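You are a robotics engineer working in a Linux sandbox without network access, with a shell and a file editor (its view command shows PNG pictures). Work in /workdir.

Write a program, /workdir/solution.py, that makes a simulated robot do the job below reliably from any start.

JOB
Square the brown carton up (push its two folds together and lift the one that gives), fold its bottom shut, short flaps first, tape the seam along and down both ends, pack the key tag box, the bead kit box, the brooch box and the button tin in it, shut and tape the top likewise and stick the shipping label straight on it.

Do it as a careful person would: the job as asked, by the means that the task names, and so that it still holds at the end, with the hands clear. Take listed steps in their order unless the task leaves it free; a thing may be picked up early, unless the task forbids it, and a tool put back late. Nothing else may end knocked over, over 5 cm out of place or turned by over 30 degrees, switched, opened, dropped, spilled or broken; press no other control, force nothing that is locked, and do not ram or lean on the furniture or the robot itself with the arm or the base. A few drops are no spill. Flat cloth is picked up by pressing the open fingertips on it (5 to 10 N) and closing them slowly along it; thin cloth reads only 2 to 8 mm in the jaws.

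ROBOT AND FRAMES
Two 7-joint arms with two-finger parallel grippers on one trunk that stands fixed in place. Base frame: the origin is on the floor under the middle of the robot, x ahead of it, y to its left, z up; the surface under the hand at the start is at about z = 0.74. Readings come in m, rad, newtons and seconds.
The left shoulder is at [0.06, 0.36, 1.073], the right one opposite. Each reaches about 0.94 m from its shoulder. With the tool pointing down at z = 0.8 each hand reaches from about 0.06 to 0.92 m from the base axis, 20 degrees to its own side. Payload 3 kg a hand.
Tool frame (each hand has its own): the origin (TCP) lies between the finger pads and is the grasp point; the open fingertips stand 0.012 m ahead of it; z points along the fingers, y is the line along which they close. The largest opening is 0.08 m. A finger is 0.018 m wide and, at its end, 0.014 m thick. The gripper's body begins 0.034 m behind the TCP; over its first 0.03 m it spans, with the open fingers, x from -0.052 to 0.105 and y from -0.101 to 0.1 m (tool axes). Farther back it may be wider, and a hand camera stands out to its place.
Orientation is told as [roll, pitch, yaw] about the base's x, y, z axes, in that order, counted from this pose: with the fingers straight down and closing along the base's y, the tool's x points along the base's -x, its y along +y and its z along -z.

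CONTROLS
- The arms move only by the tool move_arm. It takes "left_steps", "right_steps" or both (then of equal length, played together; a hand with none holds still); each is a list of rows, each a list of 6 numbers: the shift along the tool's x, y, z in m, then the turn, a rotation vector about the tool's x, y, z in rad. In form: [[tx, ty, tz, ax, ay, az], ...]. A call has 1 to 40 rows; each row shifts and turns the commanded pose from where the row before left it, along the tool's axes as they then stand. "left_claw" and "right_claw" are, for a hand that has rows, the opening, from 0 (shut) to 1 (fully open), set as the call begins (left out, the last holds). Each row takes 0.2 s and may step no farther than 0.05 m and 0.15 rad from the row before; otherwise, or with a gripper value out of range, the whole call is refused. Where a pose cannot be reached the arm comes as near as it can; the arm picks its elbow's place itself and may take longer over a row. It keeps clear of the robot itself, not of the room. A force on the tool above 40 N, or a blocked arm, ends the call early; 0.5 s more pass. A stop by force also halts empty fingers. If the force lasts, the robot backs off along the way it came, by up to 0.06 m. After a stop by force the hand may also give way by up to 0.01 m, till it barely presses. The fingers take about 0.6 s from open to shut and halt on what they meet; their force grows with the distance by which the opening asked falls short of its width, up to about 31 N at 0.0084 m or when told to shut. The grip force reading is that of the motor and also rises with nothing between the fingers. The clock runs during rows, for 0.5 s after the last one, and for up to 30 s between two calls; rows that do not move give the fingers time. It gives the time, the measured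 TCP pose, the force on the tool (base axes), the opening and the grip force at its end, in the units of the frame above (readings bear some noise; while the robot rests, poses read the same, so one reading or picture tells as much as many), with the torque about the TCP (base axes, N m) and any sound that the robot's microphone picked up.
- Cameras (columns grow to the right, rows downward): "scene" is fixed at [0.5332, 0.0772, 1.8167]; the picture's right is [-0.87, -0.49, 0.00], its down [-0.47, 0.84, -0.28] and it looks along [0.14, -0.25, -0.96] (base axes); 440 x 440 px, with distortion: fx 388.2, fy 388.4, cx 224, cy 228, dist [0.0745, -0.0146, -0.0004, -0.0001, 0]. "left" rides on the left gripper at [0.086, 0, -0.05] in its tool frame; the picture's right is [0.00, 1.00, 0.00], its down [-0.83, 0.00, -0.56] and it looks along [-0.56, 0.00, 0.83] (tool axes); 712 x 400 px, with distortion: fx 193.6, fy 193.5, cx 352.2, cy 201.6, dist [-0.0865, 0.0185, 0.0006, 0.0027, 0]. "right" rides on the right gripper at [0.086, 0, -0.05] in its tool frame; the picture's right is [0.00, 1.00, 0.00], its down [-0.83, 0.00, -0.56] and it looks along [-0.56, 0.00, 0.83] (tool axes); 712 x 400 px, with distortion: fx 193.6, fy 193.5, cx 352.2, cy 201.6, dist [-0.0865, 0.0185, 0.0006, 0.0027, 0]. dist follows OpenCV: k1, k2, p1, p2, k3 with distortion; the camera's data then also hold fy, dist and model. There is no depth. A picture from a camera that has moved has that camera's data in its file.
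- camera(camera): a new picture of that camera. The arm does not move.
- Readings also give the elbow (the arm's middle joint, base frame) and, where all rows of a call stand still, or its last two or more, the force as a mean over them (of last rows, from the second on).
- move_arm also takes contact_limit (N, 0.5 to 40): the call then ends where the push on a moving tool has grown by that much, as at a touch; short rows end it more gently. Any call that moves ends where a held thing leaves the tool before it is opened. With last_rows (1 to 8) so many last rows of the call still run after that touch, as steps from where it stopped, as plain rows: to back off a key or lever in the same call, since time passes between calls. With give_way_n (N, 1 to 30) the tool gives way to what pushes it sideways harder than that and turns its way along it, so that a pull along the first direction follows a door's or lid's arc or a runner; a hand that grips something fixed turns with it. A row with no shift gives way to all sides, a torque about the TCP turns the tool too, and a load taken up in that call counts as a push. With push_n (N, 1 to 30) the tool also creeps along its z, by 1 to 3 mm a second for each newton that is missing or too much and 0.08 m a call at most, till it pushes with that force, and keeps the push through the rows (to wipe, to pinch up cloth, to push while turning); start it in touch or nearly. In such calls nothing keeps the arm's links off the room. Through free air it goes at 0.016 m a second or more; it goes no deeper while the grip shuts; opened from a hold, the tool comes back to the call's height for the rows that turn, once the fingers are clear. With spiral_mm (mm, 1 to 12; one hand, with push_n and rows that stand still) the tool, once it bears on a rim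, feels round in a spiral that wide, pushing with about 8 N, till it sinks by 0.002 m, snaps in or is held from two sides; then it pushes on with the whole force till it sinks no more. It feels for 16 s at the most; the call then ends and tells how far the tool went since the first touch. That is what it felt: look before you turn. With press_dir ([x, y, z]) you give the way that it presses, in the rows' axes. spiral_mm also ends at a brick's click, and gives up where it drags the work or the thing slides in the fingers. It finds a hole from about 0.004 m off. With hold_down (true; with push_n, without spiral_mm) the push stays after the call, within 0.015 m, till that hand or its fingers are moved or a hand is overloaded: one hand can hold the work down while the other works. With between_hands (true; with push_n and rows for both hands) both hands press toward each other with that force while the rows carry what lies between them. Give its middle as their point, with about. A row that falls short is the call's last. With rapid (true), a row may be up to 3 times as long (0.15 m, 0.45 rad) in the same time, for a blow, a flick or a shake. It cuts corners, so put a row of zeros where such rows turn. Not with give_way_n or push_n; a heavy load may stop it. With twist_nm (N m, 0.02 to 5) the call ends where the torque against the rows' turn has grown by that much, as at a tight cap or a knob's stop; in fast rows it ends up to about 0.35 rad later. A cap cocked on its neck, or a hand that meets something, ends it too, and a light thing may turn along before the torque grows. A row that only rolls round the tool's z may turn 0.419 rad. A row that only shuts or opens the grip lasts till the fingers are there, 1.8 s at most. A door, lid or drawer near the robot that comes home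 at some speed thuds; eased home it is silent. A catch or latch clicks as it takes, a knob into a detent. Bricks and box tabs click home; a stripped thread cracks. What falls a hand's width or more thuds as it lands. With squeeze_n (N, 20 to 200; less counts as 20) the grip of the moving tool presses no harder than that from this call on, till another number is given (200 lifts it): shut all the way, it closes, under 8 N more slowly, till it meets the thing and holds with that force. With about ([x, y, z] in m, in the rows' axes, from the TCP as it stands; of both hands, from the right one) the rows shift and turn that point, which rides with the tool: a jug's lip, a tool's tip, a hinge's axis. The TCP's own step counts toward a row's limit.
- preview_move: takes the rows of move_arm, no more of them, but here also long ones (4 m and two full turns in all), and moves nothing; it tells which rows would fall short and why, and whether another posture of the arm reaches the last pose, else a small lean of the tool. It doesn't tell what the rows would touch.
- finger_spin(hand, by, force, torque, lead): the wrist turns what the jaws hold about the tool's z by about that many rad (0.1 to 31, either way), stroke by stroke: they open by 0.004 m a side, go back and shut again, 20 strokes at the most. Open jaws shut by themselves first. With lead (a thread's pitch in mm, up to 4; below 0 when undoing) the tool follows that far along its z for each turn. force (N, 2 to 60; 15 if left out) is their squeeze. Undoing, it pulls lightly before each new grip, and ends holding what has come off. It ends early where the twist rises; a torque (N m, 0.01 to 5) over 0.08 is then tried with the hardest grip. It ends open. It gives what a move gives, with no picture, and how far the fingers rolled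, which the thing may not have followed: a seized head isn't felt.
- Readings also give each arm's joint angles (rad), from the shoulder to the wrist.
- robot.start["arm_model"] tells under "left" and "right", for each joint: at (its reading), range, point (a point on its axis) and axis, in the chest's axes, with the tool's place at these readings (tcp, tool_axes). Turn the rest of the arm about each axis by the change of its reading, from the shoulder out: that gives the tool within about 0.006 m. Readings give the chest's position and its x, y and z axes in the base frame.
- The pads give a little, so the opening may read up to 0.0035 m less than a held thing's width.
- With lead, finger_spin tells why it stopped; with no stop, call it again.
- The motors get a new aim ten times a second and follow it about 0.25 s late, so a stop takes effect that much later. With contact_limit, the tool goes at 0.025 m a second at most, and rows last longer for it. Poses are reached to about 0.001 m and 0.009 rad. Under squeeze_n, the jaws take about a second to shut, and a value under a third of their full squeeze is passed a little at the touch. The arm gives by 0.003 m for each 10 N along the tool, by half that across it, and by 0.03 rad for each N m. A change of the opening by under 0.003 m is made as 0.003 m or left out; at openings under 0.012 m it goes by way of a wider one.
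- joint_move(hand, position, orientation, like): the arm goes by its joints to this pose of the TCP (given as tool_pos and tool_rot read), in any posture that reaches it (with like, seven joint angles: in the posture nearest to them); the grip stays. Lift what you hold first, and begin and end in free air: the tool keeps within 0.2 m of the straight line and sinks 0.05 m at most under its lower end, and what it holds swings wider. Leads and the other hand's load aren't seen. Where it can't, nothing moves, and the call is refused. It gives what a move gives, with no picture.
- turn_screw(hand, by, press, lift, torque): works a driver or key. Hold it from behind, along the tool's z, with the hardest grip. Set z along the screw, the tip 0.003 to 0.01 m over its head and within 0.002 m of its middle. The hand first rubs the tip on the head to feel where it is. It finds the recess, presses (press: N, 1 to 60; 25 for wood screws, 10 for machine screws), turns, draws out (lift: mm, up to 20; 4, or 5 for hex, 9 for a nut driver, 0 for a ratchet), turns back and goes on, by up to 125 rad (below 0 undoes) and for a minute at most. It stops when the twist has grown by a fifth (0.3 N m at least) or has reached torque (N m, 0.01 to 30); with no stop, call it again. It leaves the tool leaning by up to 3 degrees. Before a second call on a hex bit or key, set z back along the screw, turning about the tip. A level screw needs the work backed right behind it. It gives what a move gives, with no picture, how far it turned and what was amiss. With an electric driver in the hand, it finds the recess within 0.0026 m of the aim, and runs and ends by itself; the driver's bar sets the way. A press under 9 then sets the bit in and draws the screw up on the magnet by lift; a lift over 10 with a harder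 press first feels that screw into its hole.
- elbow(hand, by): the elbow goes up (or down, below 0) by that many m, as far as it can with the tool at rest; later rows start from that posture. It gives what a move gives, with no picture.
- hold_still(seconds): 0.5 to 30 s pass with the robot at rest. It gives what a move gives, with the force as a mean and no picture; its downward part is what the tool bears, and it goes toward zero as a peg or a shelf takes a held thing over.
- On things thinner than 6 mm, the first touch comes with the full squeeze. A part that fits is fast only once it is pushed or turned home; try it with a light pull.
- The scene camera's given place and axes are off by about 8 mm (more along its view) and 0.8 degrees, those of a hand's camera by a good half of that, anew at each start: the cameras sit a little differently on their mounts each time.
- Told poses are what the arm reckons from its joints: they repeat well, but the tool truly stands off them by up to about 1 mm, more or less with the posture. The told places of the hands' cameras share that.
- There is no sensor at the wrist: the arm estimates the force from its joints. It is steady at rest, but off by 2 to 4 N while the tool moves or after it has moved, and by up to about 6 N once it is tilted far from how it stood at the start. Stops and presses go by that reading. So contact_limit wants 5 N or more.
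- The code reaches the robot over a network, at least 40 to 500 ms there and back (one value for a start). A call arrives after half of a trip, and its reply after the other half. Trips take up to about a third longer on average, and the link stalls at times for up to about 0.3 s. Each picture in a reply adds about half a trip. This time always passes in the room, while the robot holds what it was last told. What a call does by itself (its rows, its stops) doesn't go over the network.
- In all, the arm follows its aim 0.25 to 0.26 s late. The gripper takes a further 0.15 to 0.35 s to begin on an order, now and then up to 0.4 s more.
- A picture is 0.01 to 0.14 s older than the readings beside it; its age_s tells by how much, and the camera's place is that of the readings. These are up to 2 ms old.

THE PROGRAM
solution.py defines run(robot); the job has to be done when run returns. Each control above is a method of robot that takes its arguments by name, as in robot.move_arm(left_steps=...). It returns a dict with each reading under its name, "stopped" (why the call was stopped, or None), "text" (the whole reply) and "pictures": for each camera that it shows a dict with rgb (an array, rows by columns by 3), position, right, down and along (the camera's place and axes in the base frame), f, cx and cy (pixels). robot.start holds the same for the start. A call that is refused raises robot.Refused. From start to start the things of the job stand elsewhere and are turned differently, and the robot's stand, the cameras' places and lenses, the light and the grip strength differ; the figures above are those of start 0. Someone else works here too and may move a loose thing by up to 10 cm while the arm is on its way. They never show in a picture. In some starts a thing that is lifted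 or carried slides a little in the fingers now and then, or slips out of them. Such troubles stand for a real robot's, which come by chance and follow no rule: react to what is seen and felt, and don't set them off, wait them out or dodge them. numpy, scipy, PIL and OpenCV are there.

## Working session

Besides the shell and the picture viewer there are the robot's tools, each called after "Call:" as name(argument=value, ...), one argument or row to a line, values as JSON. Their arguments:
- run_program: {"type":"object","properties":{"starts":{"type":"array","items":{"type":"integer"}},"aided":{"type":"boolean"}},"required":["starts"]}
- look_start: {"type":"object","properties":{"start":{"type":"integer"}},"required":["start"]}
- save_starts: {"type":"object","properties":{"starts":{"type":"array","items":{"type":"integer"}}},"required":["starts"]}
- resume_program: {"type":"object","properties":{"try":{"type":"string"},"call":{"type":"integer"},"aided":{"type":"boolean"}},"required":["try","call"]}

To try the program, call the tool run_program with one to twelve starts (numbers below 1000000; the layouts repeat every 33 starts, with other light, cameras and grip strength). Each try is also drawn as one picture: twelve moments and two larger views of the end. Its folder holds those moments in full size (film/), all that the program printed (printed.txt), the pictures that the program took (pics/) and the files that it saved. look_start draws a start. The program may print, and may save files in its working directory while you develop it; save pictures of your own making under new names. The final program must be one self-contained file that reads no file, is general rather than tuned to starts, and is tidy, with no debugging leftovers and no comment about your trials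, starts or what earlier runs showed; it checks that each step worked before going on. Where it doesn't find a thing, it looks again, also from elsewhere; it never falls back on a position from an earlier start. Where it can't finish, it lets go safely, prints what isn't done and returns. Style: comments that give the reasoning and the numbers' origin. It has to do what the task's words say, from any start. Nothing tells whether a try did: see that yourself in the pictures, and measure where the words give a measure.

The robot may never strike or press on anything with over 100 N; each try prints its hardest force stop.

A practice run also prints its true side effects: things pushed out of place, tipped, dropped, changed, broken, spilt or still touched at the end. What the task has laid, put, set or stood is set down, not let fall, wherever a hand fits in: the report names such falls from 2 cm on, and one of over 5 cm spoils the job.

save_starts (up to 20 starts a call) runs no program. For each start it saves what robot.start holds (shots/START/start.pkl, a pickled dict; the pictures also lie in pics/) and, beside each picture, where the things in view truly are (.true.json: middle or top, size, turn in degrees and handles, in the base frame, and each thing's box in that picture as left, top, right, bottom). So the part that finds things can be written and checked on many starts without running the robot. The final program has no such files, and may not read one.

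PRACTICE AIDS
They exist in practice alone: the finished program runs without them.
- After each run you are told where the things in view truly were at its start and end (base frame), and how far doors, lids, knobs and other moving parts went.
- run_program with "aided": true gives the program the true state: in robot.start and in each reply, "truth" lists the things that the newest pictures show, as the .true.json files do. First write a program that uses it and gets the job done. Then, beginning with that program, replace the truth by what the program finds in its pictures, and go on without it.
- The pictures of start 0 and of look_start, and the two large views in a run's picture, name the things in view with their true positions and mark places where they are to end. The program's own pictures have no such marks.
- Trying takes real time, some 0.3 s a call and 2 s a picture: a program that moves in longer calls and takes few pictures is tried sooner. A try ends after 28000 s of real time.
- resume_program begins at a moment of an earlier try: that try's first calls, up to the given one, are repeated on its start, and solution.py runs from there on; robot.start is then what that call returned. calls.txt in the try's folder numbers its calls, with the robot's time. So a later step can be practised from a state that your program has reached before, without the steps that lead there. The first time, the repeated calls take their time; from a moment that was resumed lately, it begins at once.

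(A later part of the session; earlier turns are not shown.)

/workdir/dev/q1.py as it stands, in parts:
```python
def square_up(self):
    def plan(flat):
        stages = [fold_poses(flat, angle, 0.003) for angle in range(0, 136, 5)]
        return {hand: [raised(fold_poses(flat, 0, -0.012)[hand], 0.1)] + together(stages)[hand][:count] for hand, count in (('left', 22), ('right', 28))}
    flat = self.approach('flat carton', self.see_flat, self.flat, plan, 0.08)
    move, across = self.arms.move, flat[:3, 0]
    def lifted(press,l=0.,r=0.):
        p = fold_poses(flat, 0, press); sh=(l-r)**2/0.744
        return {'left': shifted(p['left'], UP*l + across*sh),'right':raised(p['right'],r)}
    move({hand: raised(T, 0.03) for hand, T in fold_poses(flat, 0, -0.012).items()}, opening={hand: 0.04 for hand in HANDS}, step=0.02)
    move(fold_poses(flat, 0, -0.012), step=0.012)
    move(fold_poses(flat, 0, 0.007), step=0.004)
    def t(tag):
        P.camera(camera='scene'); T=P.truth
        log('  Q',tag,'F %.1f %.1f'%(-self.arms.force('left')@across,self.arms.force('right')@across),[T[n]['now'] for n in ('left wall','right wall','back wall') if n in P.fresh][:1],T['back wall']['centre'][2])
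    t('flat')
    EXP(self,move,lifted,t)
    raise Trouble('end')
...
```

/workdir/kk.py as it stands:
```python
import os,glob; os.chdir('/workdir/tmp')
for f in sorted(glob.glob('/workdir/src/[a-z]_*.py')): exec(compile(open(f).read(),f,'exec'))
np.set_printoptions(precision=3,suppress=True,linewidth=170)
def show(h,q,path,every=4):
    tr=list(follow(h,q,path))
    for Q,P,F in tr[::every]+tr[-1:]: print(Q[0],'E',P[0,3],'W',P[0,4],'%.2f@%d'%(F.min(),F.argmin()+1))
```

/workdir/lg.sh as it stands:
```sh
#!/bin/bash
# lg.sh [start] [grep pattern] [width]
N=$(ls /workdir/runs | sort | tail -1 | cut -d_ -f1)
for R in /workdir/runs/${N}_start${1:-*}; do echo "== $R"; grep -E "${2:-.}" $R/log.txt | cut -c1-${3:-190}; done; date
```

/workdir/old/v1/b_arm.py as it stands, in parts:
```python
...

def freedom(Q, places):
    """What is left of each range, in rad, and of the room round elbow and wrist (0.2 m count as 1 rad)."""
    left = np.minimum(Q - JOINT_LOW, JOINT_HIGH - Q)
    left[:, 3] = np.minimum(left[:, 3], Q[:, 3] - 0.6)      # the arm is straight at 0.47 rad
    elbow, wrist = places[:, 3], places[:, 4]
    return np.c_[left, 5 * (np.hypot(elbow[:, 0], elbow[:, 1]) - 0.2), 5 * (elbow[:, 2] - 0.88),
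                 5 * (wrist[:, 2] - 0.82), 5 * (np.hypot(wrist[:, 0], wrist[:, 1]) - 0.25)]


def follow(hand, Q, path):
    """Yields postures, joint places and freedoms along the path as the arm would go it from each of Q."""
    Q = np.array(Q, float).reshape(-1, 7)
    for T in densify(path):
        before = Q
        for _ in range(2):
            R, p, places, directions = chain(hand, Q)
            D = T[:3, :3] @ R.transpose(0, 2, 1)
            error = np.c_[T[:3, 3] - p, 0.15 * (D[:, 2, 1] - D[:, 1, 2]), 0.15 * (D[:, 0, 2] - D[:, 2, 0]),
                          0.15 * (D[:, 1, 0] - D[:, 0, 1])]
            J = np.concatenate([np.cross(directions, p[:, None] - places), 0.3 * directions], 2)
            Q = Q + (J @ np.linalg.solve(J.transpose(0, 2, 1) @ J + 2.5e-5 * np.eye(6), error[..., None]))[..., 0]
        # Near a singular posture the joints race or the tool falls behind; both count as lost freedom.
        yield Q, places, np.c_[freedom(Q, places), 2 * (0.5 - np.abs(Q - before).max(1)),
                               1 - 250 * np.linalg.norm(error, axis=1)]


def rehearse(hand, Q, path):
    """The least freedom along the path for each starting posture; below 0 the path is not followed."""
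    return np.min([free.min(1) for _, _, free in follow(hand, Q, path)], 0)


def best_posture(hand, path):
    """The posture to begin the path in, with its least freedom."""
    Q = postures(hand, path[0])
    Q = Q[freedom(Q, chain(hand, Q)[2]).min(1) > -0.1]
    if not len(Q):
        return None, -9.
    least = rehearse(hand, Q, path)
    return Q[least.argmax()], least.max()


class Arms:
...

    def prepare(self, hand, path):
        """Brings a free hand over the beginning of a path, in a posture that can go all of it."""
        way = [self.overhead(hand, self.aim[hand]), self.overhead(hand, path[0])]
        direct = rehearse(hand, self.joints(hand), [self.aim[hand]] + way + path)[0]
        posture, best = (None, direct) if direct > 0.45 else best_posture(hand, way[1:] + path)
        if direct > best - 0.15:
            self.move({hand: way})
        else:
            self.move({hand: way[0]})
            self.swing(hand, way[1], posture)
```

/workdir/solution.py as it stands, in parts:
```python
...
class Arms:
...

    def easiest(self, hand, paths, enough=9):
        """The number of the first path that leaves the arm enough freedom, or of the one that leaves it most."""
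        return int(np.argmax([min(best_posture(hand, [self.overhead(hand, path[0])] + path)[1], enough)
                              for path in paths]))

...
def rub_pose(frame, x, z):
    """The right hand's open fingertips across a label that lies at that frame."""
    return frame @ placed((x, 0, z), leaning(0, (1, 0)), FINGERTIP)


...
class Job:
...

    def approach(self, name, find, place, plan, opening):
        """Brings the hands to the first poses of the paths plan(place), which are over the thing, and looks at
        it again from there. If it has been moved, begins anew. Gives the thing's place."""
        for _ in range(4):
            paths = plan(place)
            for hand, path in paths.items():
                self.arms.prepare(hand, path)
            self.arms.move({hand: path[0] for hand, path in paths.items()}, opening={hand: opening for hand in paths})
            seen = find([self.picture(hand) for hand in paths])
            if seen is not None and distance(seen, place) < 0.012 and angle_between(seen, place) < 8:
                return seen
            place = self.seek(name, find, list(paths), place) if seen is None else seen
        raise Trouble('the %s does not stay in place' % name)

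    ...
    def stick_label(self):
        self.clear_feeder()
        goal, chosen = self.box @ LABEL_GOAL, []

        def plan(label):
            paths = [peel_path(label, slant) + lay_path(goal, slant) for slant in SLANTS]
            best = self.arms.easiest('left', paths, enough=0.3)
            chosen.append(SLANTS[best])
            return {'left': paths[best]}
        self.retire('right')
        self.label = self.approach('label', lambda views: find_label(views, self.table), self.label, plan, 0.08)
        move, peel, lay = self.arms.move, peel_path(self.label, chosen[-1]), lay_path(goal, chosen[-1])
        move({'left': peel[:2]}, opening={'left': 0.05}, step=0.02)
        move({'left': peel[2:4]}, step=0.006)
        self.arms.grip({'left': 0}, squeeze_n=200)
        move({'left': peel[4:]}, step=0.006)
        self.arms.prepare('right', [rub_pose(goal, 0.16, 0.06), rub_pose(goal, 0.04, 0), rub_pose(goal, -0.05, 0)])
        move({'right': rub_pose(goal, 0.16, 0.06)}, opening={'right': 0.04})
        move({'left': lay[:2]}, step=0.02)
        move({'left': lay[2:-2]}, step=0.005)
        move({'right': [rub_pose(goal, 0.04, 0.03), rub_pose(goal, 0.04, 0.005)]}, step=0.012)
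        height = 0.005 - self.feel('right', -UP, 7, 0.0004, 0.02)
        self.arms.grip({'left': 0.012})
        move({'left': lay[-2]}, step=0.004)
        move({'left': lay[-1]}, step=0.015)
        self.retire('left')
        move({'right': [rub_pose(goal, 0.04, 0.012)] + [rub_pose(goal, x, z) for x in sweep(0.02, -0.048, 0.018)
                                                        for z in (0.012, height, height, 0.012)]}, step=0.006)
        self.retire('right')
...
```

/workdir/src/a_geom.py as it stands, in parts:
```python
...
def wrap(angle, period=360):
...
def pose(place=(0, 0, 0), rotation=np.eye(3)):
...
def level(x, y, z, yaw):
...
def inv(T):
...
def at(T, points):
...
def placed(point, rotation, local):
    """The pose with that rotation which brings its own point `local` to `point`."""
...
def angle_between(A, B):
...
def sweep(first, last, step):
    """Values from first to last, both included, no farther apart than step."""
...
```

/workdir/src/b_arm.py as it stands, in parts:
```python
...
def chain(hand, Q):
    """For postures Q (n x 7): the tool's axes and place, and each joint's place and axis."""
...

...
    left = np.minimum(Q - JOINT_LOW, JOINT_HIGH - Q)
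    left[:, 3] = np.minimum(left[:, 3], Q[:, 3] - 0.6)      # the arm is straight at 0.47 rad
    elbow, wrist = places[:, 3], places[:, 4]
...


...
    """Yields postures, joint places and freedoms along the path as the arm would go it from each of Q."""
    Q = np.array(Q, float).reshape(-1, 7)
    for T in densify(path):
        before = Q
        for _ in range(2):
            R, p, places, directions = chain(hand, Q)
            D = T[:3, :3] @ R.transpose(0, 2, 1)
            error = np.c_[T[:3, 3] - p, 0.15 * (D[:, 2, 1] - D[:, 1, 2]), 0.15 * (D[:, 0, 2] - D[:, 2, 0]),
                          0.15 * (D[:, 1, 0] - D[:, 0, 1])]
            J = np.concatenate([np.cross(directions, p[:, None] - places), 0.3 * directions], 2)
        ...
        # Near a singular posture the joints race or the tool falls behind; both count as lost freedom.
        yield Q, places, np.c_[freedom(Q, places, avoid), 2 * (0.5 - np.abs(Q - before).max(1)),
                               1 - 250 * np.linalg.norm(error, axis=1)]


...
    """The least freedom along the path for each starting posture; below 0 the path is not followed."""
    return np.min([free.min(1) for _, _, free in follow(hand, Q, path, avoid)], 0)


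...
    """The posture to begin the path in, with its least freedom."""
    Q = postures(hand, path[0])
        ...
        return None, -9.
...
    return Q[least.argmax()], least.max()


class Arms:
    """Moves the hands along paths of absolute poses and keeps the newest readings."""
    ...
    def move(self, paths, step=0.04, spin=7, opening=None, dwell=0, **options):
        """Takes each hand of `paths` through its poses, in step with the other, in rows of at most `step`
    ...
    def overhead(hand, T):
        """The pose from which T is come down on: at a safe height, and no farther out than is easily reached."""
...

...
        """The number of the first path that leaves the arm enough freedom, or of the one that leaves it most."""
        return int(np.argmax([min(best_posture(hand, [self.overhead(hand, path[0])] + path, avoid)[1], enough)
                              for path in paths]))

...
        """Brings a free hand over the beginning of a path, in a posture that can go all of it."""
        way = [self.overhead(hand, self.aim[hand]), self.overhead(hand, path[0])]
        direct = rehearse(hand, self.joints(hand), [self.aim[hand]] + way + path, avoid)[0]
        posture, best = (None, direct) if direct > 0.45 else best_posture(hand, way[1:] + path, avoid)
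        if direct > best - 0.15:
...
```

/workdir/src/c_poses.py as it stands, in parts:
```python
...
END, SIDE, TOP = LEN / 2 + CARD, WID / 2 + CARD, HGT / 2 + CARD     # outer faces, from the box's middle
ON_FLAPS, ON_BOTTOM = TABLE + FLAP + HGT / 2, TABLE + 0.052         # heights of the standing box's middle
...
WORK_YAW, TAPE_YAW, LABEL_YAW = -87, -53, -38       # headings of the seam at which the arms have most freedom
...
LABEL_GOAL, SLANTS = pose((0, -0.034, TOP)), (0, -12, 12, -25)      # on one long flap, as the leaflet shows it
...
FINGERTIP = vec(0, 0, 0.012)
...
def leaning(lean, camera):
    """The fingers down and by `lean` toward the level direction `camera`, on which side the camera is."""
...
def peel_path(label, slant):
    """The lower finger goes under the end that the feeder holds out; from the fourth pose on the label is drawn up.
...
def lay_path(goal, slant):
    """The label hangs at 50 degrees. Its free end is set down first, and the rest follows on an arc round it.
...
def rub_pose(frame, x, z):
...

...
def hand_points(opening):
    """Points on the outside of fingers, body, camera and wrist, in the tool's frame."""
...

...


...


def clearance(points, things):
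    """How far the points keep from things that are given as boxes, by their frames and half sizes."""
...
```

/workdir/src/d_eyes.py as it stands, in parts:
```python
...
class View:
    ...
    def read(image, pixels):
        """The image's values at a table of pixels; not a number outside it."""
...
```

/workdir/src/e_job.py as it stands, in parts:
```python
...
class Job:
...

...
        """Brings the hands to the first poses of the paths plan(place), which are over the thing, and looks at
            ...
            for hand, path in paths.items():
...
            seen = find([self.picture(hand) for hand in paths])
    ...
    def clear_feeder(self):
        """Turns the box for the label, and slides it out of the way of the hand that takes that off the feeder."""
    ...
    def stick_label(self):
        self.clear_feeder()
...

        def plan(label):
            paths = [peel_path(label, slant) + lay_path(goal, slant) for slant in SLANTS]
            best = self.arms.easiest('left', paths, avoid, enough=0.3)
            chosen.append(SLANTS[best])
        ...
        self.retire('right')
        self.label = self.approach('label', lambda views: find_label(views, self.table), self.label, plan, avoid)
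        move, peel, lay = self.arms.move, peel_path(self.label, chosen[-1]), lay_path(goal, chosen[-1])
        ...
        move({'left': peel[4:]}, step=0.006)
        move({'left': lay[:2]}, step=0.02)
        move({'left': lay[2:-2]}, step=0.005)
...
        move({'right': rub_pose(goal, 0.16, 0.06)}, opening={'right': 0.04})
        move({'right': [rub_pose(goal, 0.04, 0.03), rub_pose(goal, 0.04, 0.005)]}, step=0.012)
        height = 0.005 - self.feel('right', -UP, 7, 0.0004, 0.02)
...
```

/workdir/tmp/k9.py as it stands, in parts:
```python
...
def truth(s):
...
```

```bash
cd /workdir && ./lg.sh 0 . 170 | tail -n +17 | head -70; ls runs/103_start0/pics/*.png | sed 's/.*\///' | tr '\n' ' '
```

```text
#737 t1446  R [0.436 -0.589 1.16] F[0.5 -2.1 -0.3] w0.0800 
#738 t1448  R [0.435 -0.59 1.16] F[1.1 -2.5 -0.8] w0.0800 
#739 t1449  L [0.515 -0.01 1.107] F[-0.6 1.1 -0.6] w0.0796 
#740 t1452 joint_move L [0.75 0.002 1.101] F[-1.8 2.4 -0.6] w0.0796 q[1.29 0.66 -0.95 1.65 -0.14 0.4 -0.48] 
#741 t1453  L [0.796 -0.03 0.954] F[0.1 2.7 -0.2] w0.0796 
  SEE#742 label at [0.887 0.01 24.296] e 0.9 1.4 -0.7 s0.94
#743 t1455  L [0.796 -0.027 0.873] F[0.3 1.3 -0.8] w0.0504 
  LABEL#745  {'centre': [0.886, 0.009, 0.815], 'yaw': -65.0, 'tilt': 0, 'foot_top_z': [0.814, 0.816]}
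#746 t1458  L [0.84 -0.011 0.843] F[-11.3 1.4 16.1] w0.0493 >> the left forearm leant on something, up to 36 N | hardest press of base, trunk or arm so far: 36 N
  LABEL#748  {'centre': [0.886, 0.009, 0.815], 'yaw': -65.0, 'tilt': 0, 'foot_top_z': [0.814, 0.817]}
#749 t1460  L [0.844 -0.006 0.833] F[0.2 2.1 -0.2] w0.0000 >> hardest press of base, trunk or arm so far: 36 N
#750 t1465  L [0.86 0.001 0.963] F[0.1 1.1 -1] w0.0000 >> hardest press of base, trunk or arm so far: 36 N
  LABEL#752  {'centre': [0.887, 0.009, 0.815], 'yaw': -65.0, 'tilt': 0, 'foot_top_z': [0.815, 0.816]}
#753 t1468  R [0.697 -0.289 1.101] F[-0.5 -1.4 -0.1] w0.0800 >> hardest press of base, trunk or arm so far: 36 N
#754 t1470  R [0.723 -0.286 0.919] F[0.6 -1 -1.5] w0.0399 >> hardest press of base, trunk or arm so far: 36 N
#755 t1474  L [0.635 -0.147 0.983] F[-0.9 1.7 -2.4] w0.0000 >> hardest press of base, trunk or arm so far: 36 N
  LABEL#757  {'centre': [0.887, 0.009, 0.815], 'yaw': -65.0, 'tilt': 0, 'foot_top_z': [0.815, 0.816]}
FAILED labelling Trouble('the left hand fell short') move:283 < move:1614 < stick_label:1465 < stick_label:1618 < run:1600
  TRUTH#758  btf=90 bw=91 ftf=90 ltf=90 lw=89 rtf=90 rw=89 carton [0.68, -0.108, 0.792] yaw -42.0 tilt 90 gun [0.774, -0.559, 0.769] yaw 1.0 tilt 0
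  TRUTH#759  btf=90 bw=91 ftf=90 ltf=90 lw=89 rtf=90 rw=89 carton [0.68, -0.108, 0.792] yaw -42.0 tilt 90 gun [0.774, -0.559, 0.769] yaw 1.0 tilt 0
  TRUTH#760  btf=90 bw=91 ftf=90 ltf=90 lw=89 rtf=90 rw=89 carton [0.68, -0.108, 0.792] yaw -42.0 tilt 90 gun [0.774, -0.559, 0.769] yaw 1.0 tilt 0
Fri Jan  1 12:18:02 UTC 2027
785_left.png 799_left.png 800_right.png 806_left.png 808_left.png 809_right.png 811_left.png 812_right.png 815_left.png 816_right.png 821_left.png 822_right.png 823_scene.png 824_left.png 825_right.png 
```

```bash
cd /workdir && python3 - <<'E'
p='src/b_arm.py'; s=open(p).read()
s=s.replace('''def freedom(Q, places):
    """What is left of each range, in rad, and of the room round elbow and wrist (0.2 m count as 1 rad)."""''','''def freedom(Q, places, avoid=()):
    """What is left of each range, in rad, and of the room round elbow and forearm (0.2 m count as 1 rad).
    `avoid` lists points, each set with the distance that the forearm's axis has to keep from it."""''')
s=s.replace('''    return np.c_[left, 5 * (np.hypot(elbow[:, 0], elbow[:, 1]) - 0.2), 5 * (elbow[:, 2] - 0.88),
                 5 * (wrist[:, 2] - 0.82), 5 * (np.hypot(wrist[:, 0], wrist[:, 1]) - 0.25)]''','''    forearm = np.linspace(wrist, (wrist + elbow) / 2, 4)[:, :, None]
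    room = [np.hypot(*elbow[:, :2].T) - 0.2, elbow[:, 2] - 0.88, np.hypot(*wrist[:, :2].T) - 0.25, wrist[:, 2] - 0.82]
    room += [np.linalg.norm(forearm - points, axis=3).min((0, 2)) - least for points, least in avoid]
    return np.c_[left, 5 * np.transpose(room)]''')
s=s.replace("def follow(hand, Q, path):","def follow(hand, Q, path, avoid=()):")
s=s.replace("np.c_[freedom(Q, places), 2 *","np.c_[freedom(Q, places, avoid), 2 *")
s=s.replace("def rehearse(hand, Q, path):","def rehearse(hand, Q, path, avoid=()):")
s=s.replace("in follow(hand, Q, path)], 0)","in follow(hand, Q, path, avoid)], 0)")
s=s.replace("def best_posture(hand, path):","def best_posture(hand, path, avoid=()):")
s=s.replace("least = rehearse(hand, Q, path)","least = rehearse(hand, Q, path, avoid)")
s=s.replace("def easiest(self, hand, paths, enough=9):","def easiest(self, hand, paths, avoid=(), enough=9):")
s=s.replace("[self.overhead(hand, path[0])] + path)[1], enough)","[self.overhead(hand, path[0])] + path, avoid)[1], enough)")
s=s.replace("def prepare(self, hand, path):","def prepare(self, hand, path, avoid=()):")
s=s.replace("[self.aim[hand]] + way + path)[0]","[self.aim[hand]] + way + path, avoid)[0]")
s=s.replace("best_posture(hand, way[1:] + path)","best_posture(hand, way[1:] + path, avoid)")
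open(p,'w').write(s)
p='src/c_poses.py'; s=open(p).read()
s=s.replace('''    """The right hand's open fingertips across a label that lies at that frame."""
    return frame @ placed((x, 0, z), leaning(0, (1, 0)), FINGERTIP)''','''    """The right hand's open fingertips across a label that lies at that frame, leaning away from the left hand."""
    return frame @ placed((x, 0, z), leaning(-20, (1, 0)), (0.009, 0, 0.012))''')
s=s.replace('''def clearance(points, things):''','''def off_hand(tools):
    """What a forearm has to keep off if the other hand is at these poses: the robot stops it at 0.16 m."""
    middles = [(0, -0.07, -0.064), (0, 0.07, -0.064), (0.08, 0, -0.075), (0, 0, -0.14), (0, 0, -0.22)]
    return [(np.vstack([at(T, middles) for T in tools]), 0.15)]


def off_box(box):
    """What a forearm, which is 0.06 m in radius, has to keep off of the shut box."""
    return [(at(box, [(x, y, TOP) for x in sweep(-END, END, 0.04) for y in sweep(-SIDE, SIDE, 0.04)]), 0.065)]


def clearance(points, things):''')
open(p,'w').write(s)
p='src/e_job.py'; s=open(p).read()
s=s.replace("def approach(self, name, find, place, plan, opening):","def approach(self, name, find, place, plan, avoid=()):")
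s=s.replace("""                self.arms.prepare(hand, path)
            self.arms.move({hand: path[0] for hand, path in paths.items()}, opening={hand: opening for hand in paths})""","""                self.arms.prepare(hand, path, avoid)
            self.arms.move({hand: path[0] for hand, path in paths.items()}, opening={hand: 0.08 for hand in paths})""")
s=s.replace("self.label, plan, 0.08)","self.label, plan, avoid)").replace(", plan, 0.08)",", plan)")
s=s.replace("goal, chosen = self.box @ LABEL_GOAL, []","goal, avoid, chosen = self.box @ LABEL_GOAL, off_box(self.box), []")
s=s.replace("self.arms.easiest('left', paths, enough=0.3)","self.arms.easiest('left', paths, avoid, enough=0.3)")
s=s.replace("""        self.arms.prepare('right', [rub_pose(goal, 0.16, 0.06), rub_pose(goal, 0.04, 0), rub_pose(goal, -0.05, 0)])
        move({'right': rub_pose(goal, 0.16, 0.06)}, opening={'right': 0.04})
        move({'left': lay[:2]}, step=0.02)
        move({'left': lay[2:-2]}, step=0.005)
""","""        move({'left': lay[:2]}, step=0.02)
        move({'left': lay[2:-2]}, step=0.005)
        self.arms.prepare('right', [rub_pose(goal, 0.16, 0.06), rub_pose(goal, 0.04, 0)], off_hand(lay[-3:]))
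        move({'right': rub_pose(goal, 0.16, 0.06)}, opening={'right': 0.04})
""")
open(p,'w').write(s)
E
cat > tmp/k10.py <<'E'
exec(open('/workdir/tmp/k9.py').read().split("if __name__")[0])
class J(Job):
    def __init__(s): pass
    def spin(s,by): s.box=level(*s.site,ON_BOTTOM,LABEL_YAW)
for s in range(33):
    T=truth(s); t=T['shipping label']; j=J(); j.label=level(*t['centre'],wrap(t['yaw']+90)); j.leaflet=[]; j.front=0.42
    g=T.get('red tape gun',dict(centre=(0.7,-0.6,0.77),yaw=0)); j.gun=level(*g['centre'],g['yaw']); j.box=level(min(0.62,t['centre'][0]-0.2),-0.11,ON_BOTTOM,-53)
    j.clear_feeder(); goal=j.box@LABEL_GOAL; out=[]; rub=[]; cl=[]
    for slant in SLANTS:
        lay=lay_path(goal,slant); p=peel_path(j.label,slant)+lay; out.append(best_posture('left',[Arms.overhead('left',p[0])]+p,off_box(j.box))[1])
        R=[rub_pose(goal, 0.16, 0.06), rub_pose(goal, 0.04, 0)]; rub.append(best_posture('right',[Arms.overhead('right',R[0])]+R,off_hand(lay[-3:]))[1])
        cl.append(clearance(np.vstack([at(T,hand_points(0.05)) for T in p[:4]]),[(j.box,(END,SIDE,TOP))]))
    print(s,j.site,np.round(out,2),np.round(rub,2),np.round(cl,3))
E
time python3 tmp/k10.py
```

```text
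0 [ 0.58 -0.14] [ -0.36   0.13 -33.65   0.21] [0.15 0.19 0.12 0.22] [0.02  0.022 0.014 0.022]
1 [ 0.58 -0.14] [0.64 0.14 0.52 0.17] [0.15 0.19 0.12 0.22] [0.086 0.102 0.074 0.122]
2 [ 0.58 -0.14] [0.54 0.37 0.52 0.24] [0.15 0.19 0.12 0.22] [0.134 0.168 0.107 0.182]
3 [ 0.58 -0.14] [0.48 0.37 0.53 0.29] [0.15 0.19 0.12 0.22] [0.121 0.143 0.091 0.163]
4 [ 0.58 -0.14] [0.55 0.22 0.53 0.16] [0.15 0.19 0.12 0.22] [0.036 0.05  0.018 0.061]
5 [ 0.58 -0.14] [0.63 0.34 0.53 0.24] [0.15 0.19 0.12 0.22] [0.192 0.237 0.156 0.26 ]
6 [ 0.58 -0.14] [0.62 0.37 0.5  0.35] [0.15 0.19 0.12 0.22] [0.02  0.022 0.014 0.032]
7 [ 0.58 -0.14] [0.36 0.2  0.28 0.27] [0.15 0.19 0.12 0.22] [0.188 0.2   0.162 0.215]
8 [ 0.56 -0.18] [0.41 0.43 0.41 0.32] [0.13 0.18 0.1  0.23] [0.02  0.022 0.014 0.022]
9 [ 0.58 -0.14] [0.55 0.37 0.52 0.1 ] [0.15 0.19 0.12 0.22] [0.098 0.116 0.082 0.138]
10 [ 0.56 -0.16] [0.47 0.38 0.43 0.35] [0.14 0.18 0.11 0.23] [0.02  0.022 0.014 0.031]
11 [ 0.58 -0.14] [0.34 0.36 0.45 0.18] [0.15 0.19 0.12 0.22] [0.133 0.147 0.11  0.159]
12 [ 0.58 -0.14] [0.29 0.23 0.37 0.24] [0.15 0.19 0.12 0.22] [0.255 0.279 0.203 0.295]
13 [ 0.58 -0.16] [0.56 0.47 0.51 0.27] [0.13 0.17 0.11 0.22] [0.035 0.044 0.018 0.061]
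14 [ 0.56 -0.16] [0.57 0.22 0.43 0.41] [0.14 0.18 0.11 0.23] [0.02  0.022 0.014 0.022]
15 [ 0.58 -0.14] [0.51 0.31 0.52 0.24] [0.15 0.19 0.12 0.22] [0.129 0.15  0.1   0.165]
16 [ 0.58 -0.14] [0.26 0.2  0.49 0.4 ] [0.15 0.19 0.12 0.22] [0.02  0.022 0.014 0.022]
17 [ 0.58 -0.14] [0.37 0.3  0.36 0.23] [0.15 0.19 0.12 0.22] [0.047 0.046 0.031 0.057]
18 [ 0.58 -0.14] [0.53 0.4  0.51 0.27] [0.15 0.19 0.12 0.22] [0.087 0.104 0.067 0.119]
19 [ 0.52 -0.2 ] [ 0.35  0.12 -1.66  0.17] [0.14 0.18 0.1  0.23] [0.02  0.022 0.014 0.022]
20 [ 0.58 -0.14] [0.51 0.26 0.53 0.14] [0.15 0.19 0.12 0.22] [0.051 0.068 0.037 0.084]
21 [ 0.58 -0.14] [0.45 0.15 0.45 0.27] [0.15 0.19 0.12 0.22] [0.12  0.134 0.113 0.162]
22 [ 0.52 -0.24] [0.4  0.51 0.24 0.2 ] [0.13 0.18 0.1  0.22] [0.02  0.033 0.014 0.053]
23 [ 0.58 -0.14] [0.3  0.33 0.33 0.23] [0.15 0.19 0.12 0.22] [0.037 0.045 0.023 0.05 ]
24 [ 0.58 -0.16] [ 0.49  0.32 -0.02  0.35] [0.13 0.17 0.11 0.22] [0.02  0.022 0.014 0.033]
25 [ 0.58 -0.16] [0.5  0.16 0.48 0.23] [0.13 0.17 0.11 0.22] [0.039 0.056 0.025 0.077]
26 [ 0.58 -0.16] [0.59 0.16 0.46 0.25] [0.13 0.17 0.11 0.22] [0.033 0.052 0.017 0.074]
27 [ 0.58 -0.14] [0.37 0.39 0.43 0.35] [0.15 0.19 0.12 0.22] [0.141 0.169 0.112 0.182]
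28 [ 0.58 -0.14] [0.51 0.31 0.53 0.24] [0.15 0.19 0.12 0.22] [0.179 0.205 0.138 0.22 ]
29 [ 0.58 -0.14] [0.41 0.24 0.48 0.29] [0.15 0.19 0.12 0.22] [0.06  0.075 0.042 0.095]
30 [ 0.58 -0.14] [0.55 0.36 0.52 0.24] [0.15 0.19 0.12 0.22] [0.107 0.121 0.08  0.135]
31 [ 0.58 -0.14] [0.51 0.41 0.52 0.24] [0.15 0.19 0.12 0.22] [0.097 0.11  0.071 0.125]
32 [ 0.58 -0.14] [0.53 0.36 0.53 0.3 ] [0.15 0.19 0.12 0.22] [0.046 0.058 0.038 0.075]
real	0m13.757s
user	0m13.315s
sys	0m0.112s
```

```bash
cd /workdir && ./mk.sh 10 102_start0 10 dev/q2.py
```

```text
resume 102_start0 call 721
```

Call:
resume_program(
  try="102_start0",
  call=721,
  aided=true,
)

```text
start 0: the program ran to its end; ended at 1456 s after 30 calls; force stops 0; side effects: none; picture: runs/104_start0/film.png
truly, at the start (base frame, m): brown carton middle [0.649, -0.188, 0.742], turned -71.0 degrees; key tag box middle [0.736, 0.196, 0.754], turned 87.0 degrees; brown carton inside top [0.607, -0.202, 0.818], turned -71.0 degrees; bead kit box middle [0.615, -0.005, 0.757], turned 81.0 degrees; brooch box middle [0.767, 0.011, 0.756], turned -52.0 degrees; button tin middle [0.624, 0.091, 0.754], turned 59.0 degrees; shipping label middle [0.886, 0.009, 0.815], turned -65.0 degrees; brown carton left bottom flap middle [0.557, -0.182, 0.748], turned to 0.0 degrees (shut 90.0, open 0.0); brown carton front bottom flap middle [0.565, -0.216, 0.742], turned to 0.0 degrees (shut 90.0, open 0.0); brown carton back bottom flap middle [0.613, -0.358, 0.751], turned to 0.0 degrees (shut 90.0, open 0.0); brown carton left wall middle [0.637, -0.154, 0.748], turned to 2.0 degrees (shut 90.0, open 0.0); brown carton back wall middle [0.697, -0.329, 0.751], turned to 178.0 degrees (shut 90.0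, open 0.0); brown carton left top flap middle [0.718, -0.127, 0.748], turned to 0.0 degrees (shut 90.0, open 0.0); brown carton front top flap middle [0.733, -0.159, 0.742], turned to 0.0 degrees (shut 90.0, open 0.0); brown carton back top flap middle [0.781, -0.301, 0.751], turned to 0.0 degrees (shut 90.0, open 0.0); label feeder middle [0.91, 0.02, 0.777], turned -65.0 degrees
truly, at the end (base frame, m): brown carton middle [0.676, -0.104, 0.792], turned -41.0 degrees; shipping label middle [0.886, 0.009, 0.815], turned -65.0 degrees; label feeder middle [0.91, 0.02, 0.777], turned -65.0 degrees; brown carton front top flap middle [0.651, -0.133, 0.843], turned to 90.3 degrees (shut 90.0, open 0.0); brown carton front bottom flap middle [0.651, -0.133, 0.742], turned to 90.0 degrees (shut 90.0, open 0.0); brown carton right top flap middle [0.681, -0.211, 0.839], turned to 90.0 degrees (shut 90.0, open 0.0); brown carton right wall middle [0.71, -0.236, 0.792], turned to 89.4 degrees (shut 90.0, open 0.0); brown carton left top flap middle [0.57, -0.114, 0.839], turned to 90.0 degrees (shut 90.0, open 0.0); brown carton back top flap middle [0.601, -0.192, 0.843], turned to 90.3 degrees (shut 90.0, open 0.0); brown carton left wall middle [0.541, -0.089, 0.792], turned to 89.4 degrees (shut 90.0, open 0.0); brown carton back wall middle [0.576, -0.221, 0.792], turned to 90.6 degrees (shut 90.0, open 0.0); leaflet middle [1.076, -0.374, 0.873], turned -95.0 degrees
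truly, parts that move: brown carton left bottom flap turns from 90 (shut) to 0 (open) degrees: 0 at the start, 0 to 0 on the way, 0 at the end; brown carton front bottom flap turns from 90 (shut) to 0 (open) degrees: 0 at the start, 0 to 90 on the way, 90 at the end; brown carton back bottom flap turns from 90 (shut) to 0 (open) degrees: 0 at the start, 0 to 0 on the way, 0 at the end; brown carton left wall turns from 90 (shut) to 0 (open) degrees: 2 at the start, 2 to 89.4 on the way, 89.4 at the end; brown carton back wall turns from 90 (shut) to 0 (open) degrees: 178 at the start, 90.6 to 178 on the way, 90.6 at the end; brown carton left top flap turns from 90 (shut) to 0 (open) degrees: 0 at the start, 0 to 90 on the way, 90 at the end; brown carton front top flap turns from 90 (shut) to 0 (open) degrees: 0 at the start, 0 to 90.3 on the way, 90.3 at the end; brown carton back top flap turns from 90 (shut) to 0 (open) degrees: 0 at the start, 0 to 90.3 on the way, 90.3 at the end
FAILED labelling Trouble('stopped in row 9 (left hand): the arm was blocked (forearm on something outside); the commanded pose is now the measured one')
```

```bash
cd /workdir && ./lg.sh 0 . 150 | tail -n +14 | head -56; ls runs/104_start0/pics/*.png | sed 's/.*\///' | tr '\n' ' '
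```

```text
#733 t1443  L [0.515 -0.01 1.108] F[0.9 0.3 -0.6] w0.0615 
#734 t1444  L [0.515 -0.01 1.108] F[0.3 0.6 0.3] w0.0796 R [0.515 -0.31 1.107] F[-0.3 -2.2 -2.2] w0.0800 
  SEE#736 box at [0.62 -0.159 -39.223] skew 1 flaps [90 89 90 89] e 0.4 -0.1 -1.2 s0.68 true z0.792 [90 90 90 90] walls [89 91 89]
#737 t1446  R [0.434 -0.59 1.161] F[0.7 -1.7 -0.6] w0.0800 
#738 t1447  R [0.435 -0.59 1.161] F[0.5 -2 -1.2] w0.0800 
#739 t1448  L [0.515 -0.01 1.108] F[0.5 0.8 0.5] w0.0796 
#740 t1450 joint_move L [0.778 -0.016 1.1] F[-1.2 0.8 -0.9] w0.0796 q[1.08 0.65 -0.72 1.61 0 0.17 -0.69] 
#741 t1452  L [0.795 -0.028 0.953] F[-0.7 0.4 -0.7] w0.0796 
  SEE#742 label at [0.887 0.01 24.312] e 1.1 1.2 -0.7 s0.91
#743 t1454  L [0.796 -0.025 0.872] F[-0.2 1.7 -0.1] w0.0504 
  LABEL#745  {'centre': [0.886, 0.009, 0.815], 'yaw': -65.0, 'tilt': 0, 'foot_top_z': [0.814, 0.816]}
#746 t1456  L [0.822 -0.017 0.851] F[-0.7 0.9 -0.2] w0.0504 >> the left forearm leant on something, up to 51 N | hardest press of base, trunk or arm s
  LABEL#748  {'centre': [0.886, 0.009, 0.815], 'yaw': -65.0, 'tilt': 0, 'foot_top_z': [0.814, 0.816]}
FAILED labelling Trouble('stopped in row 9 (left hand): the arm was blocked (forearm on something outside); the commanded pose is now the measured one
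  TRUTH#749  btf=90 bw=91 fbf=90 ftf=90 ltf=90 lw=89 rtf=90 rw=89 carton [0.676, -0.104, 0.792] yaw -41.0 tilt 90
  TRUTH#750  btf=90 bw=91 fbf=90 ftf=90 ltf=90 lw=89 rtf=90 rw=89 carton [0.676, -0.104, 0.792] yaw -41.0 tilt 90
  TRUTH#751  btf=90 bw=91 fbf=90 ftf=90 ltf=90 lw=89 rtf=90 rw=89 carton [0.676, -0.104, 0.792] yaw -41.0 tilt 90
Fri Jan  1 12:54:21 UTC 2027
786_left.png 800_left.png 801_right.png 807_left.png 809_left.png 810_right.png 812_left.png 813_right.png 814_scene.png 815_left.png 816_right.png 
```

```bash
cd /workdir && cat > tmp/k11.py <<'E'
exec(open('/workdir/col.py').read())
L=level(0.887,0.01,0.815,24.3); box=level(0.62,-0.159,0.792,-38)
for q in ([1.08,0.65,-0.72,1.61,0,0.17,-0.69],[1.29,0.66,-0.95,1.65,-0.14,0.4,-0.48]):
    q=np.array([q]); R,p,_,_=chain('left',q); T=pose(p[0],R[0])
    for sl in SLANTS:
        P_=peel_path(L,sl)
        if angle_between(P_[0],T)<3:
            print('slant',sl)
            for Q,Pl,F in list(follow('left',q,[T]+P_[:4],off_box(box)))[-6:]:
                _,pp,Pl,D=chain('left',Q); print(Q[0],'tcp',pp[0],'W',Pl[0,4],'in box',at(inv(box),Pl[0,4]),'ax6',D[0,5],'E',Pl[0,3],'%.2f'%F[0,-3])
E
python3 tmp/k11.py; python3 v.py tmp/a.png 2 2.5 runs/104_start0/pics/814_scene.png:40,120,400,400 runs/104_start0/pics/816_right.png:200,40,560,320
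```

```text
slant -25
[ 0.97   1.104 -0.635  1.469  0.095 -0.104 -0.563] tcp [ 0.796 -0.026  0.872] W [0.597 0.055 0.942] in box [-0.149  0.155  0.15 ] ax6 [0.47  0.742 0.478] E [0.277 0.13  1.156] 0.31
[ 0.935  1.142 -0.62   1.418  0.093 -0.103 -0.563] tcp [ 0.805 -0.022  0.86 ] W [0.606 0.059 0.93 ] in box [-0.145  0.163  0.138] ax6 [0.469 0.743 0.478] E [0.286 0.135 1.143] 0.29
[ 0.902  1.183 -0.607  1.363  0.091 -0.099 -0.563] tcp [ 0.814 -0.018  0.848] W [0.616 0.063 0.917] in box [-0.14   0.172  0.125] ax6 [0.469 0.743 0.477] E [0.294 0.14  1.13 ] 0.28
[ 0.868  1.226 -0.595  1.303  0.09  -0.092 -0.563] tcp [ 0.823 -0.013  0.835] W [0.625 0.067 0.905] in box [-0.136  0.181  0.113] ax6 [0.469 0.743 0.478] E [0.302 0.145 1.115] 0.28
[ 0.833  1.246 -0.579  1.253  0.081 -0.077 -0.572] tcp [ 0.833 -0.009  0.834] W [0.634 0.071 0.903] in box [-0.13   0.19   0.111] ax6 [0.466 0.749 0.472] E [0.31  0.153 1.108] 0.31
[ 0.797  1.267 -0.563  1.198  0.074 -0.059 -0.582] tcp [ 0.843 -0.004  0.832] W [0.644 0.075 0.901] in box [-0.125  0.199  0.109] ax6 [0.462 0.755 0.466] E [0.317 0.16  1.101] 0.34
slant -12
[ 1.07   1.155 -0.782  1.377 -0.027  0.218 -0.328] tcp [ 0.796 -0.028  0.873] W [0.602 0.021 0.976] in box [-0.125  0.131  0.184] ax6 [0.493 0.569 0.659] E [0.261 0.114 1.147] 0.38
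[ 1.035  1.192 -0.77   1.328 -0.023  0.218 -0.329] tcp [ 0.805 -0.024  0.861] W [0.611 0.025 0.963] in box [-0.12   0.139  0.171] ax6 [0.493 0.569 0.658] E [0.27  0.118 1.135] 0.34
[ 1.     1.231 -0.758  1.274 -0.019  0.221 -0.329] tcp [ 0.814 -0.02   0.848] W [0.62  0.029 0.951] in box [-0.115  0.148  0.159] ax6 [0.492 0.57  0.658] E [0.279 0.123 1.122] 0.30
[ 0.964  1.272 -0.748  1.214 -0.016  0.228 -0.33 ] tcp [ 0.823 -0.016  0.836] W [0.629 0.033 0.939] in box [-0.111  0.157  0.147] ax6 [0.492 0.57  0.658] E [0.288 0.129 1.108] 0.28
[ 0.928  1.292 -0.736  1.161 -0.015  0.242 -0.342] tcp [ 0.833 -0.011  0.834] W [0.639 0.037 0.936] in box [-0.106  0.166  0.144] ax6 [0.487 0.58  0.653] E [0.296 0.136 1.101] 0.31
[ 0.891  1.315 -0.724  1.103 -0.014  0.26  -0.355] tcp [ 0.843 -0.007  0.833] W [0.648 0.041 0.934] in box [-0.101  0.175  0.142] ax6 [0.481 0.59  0.649] E [0.304 0.144 1.093] 0.33
```

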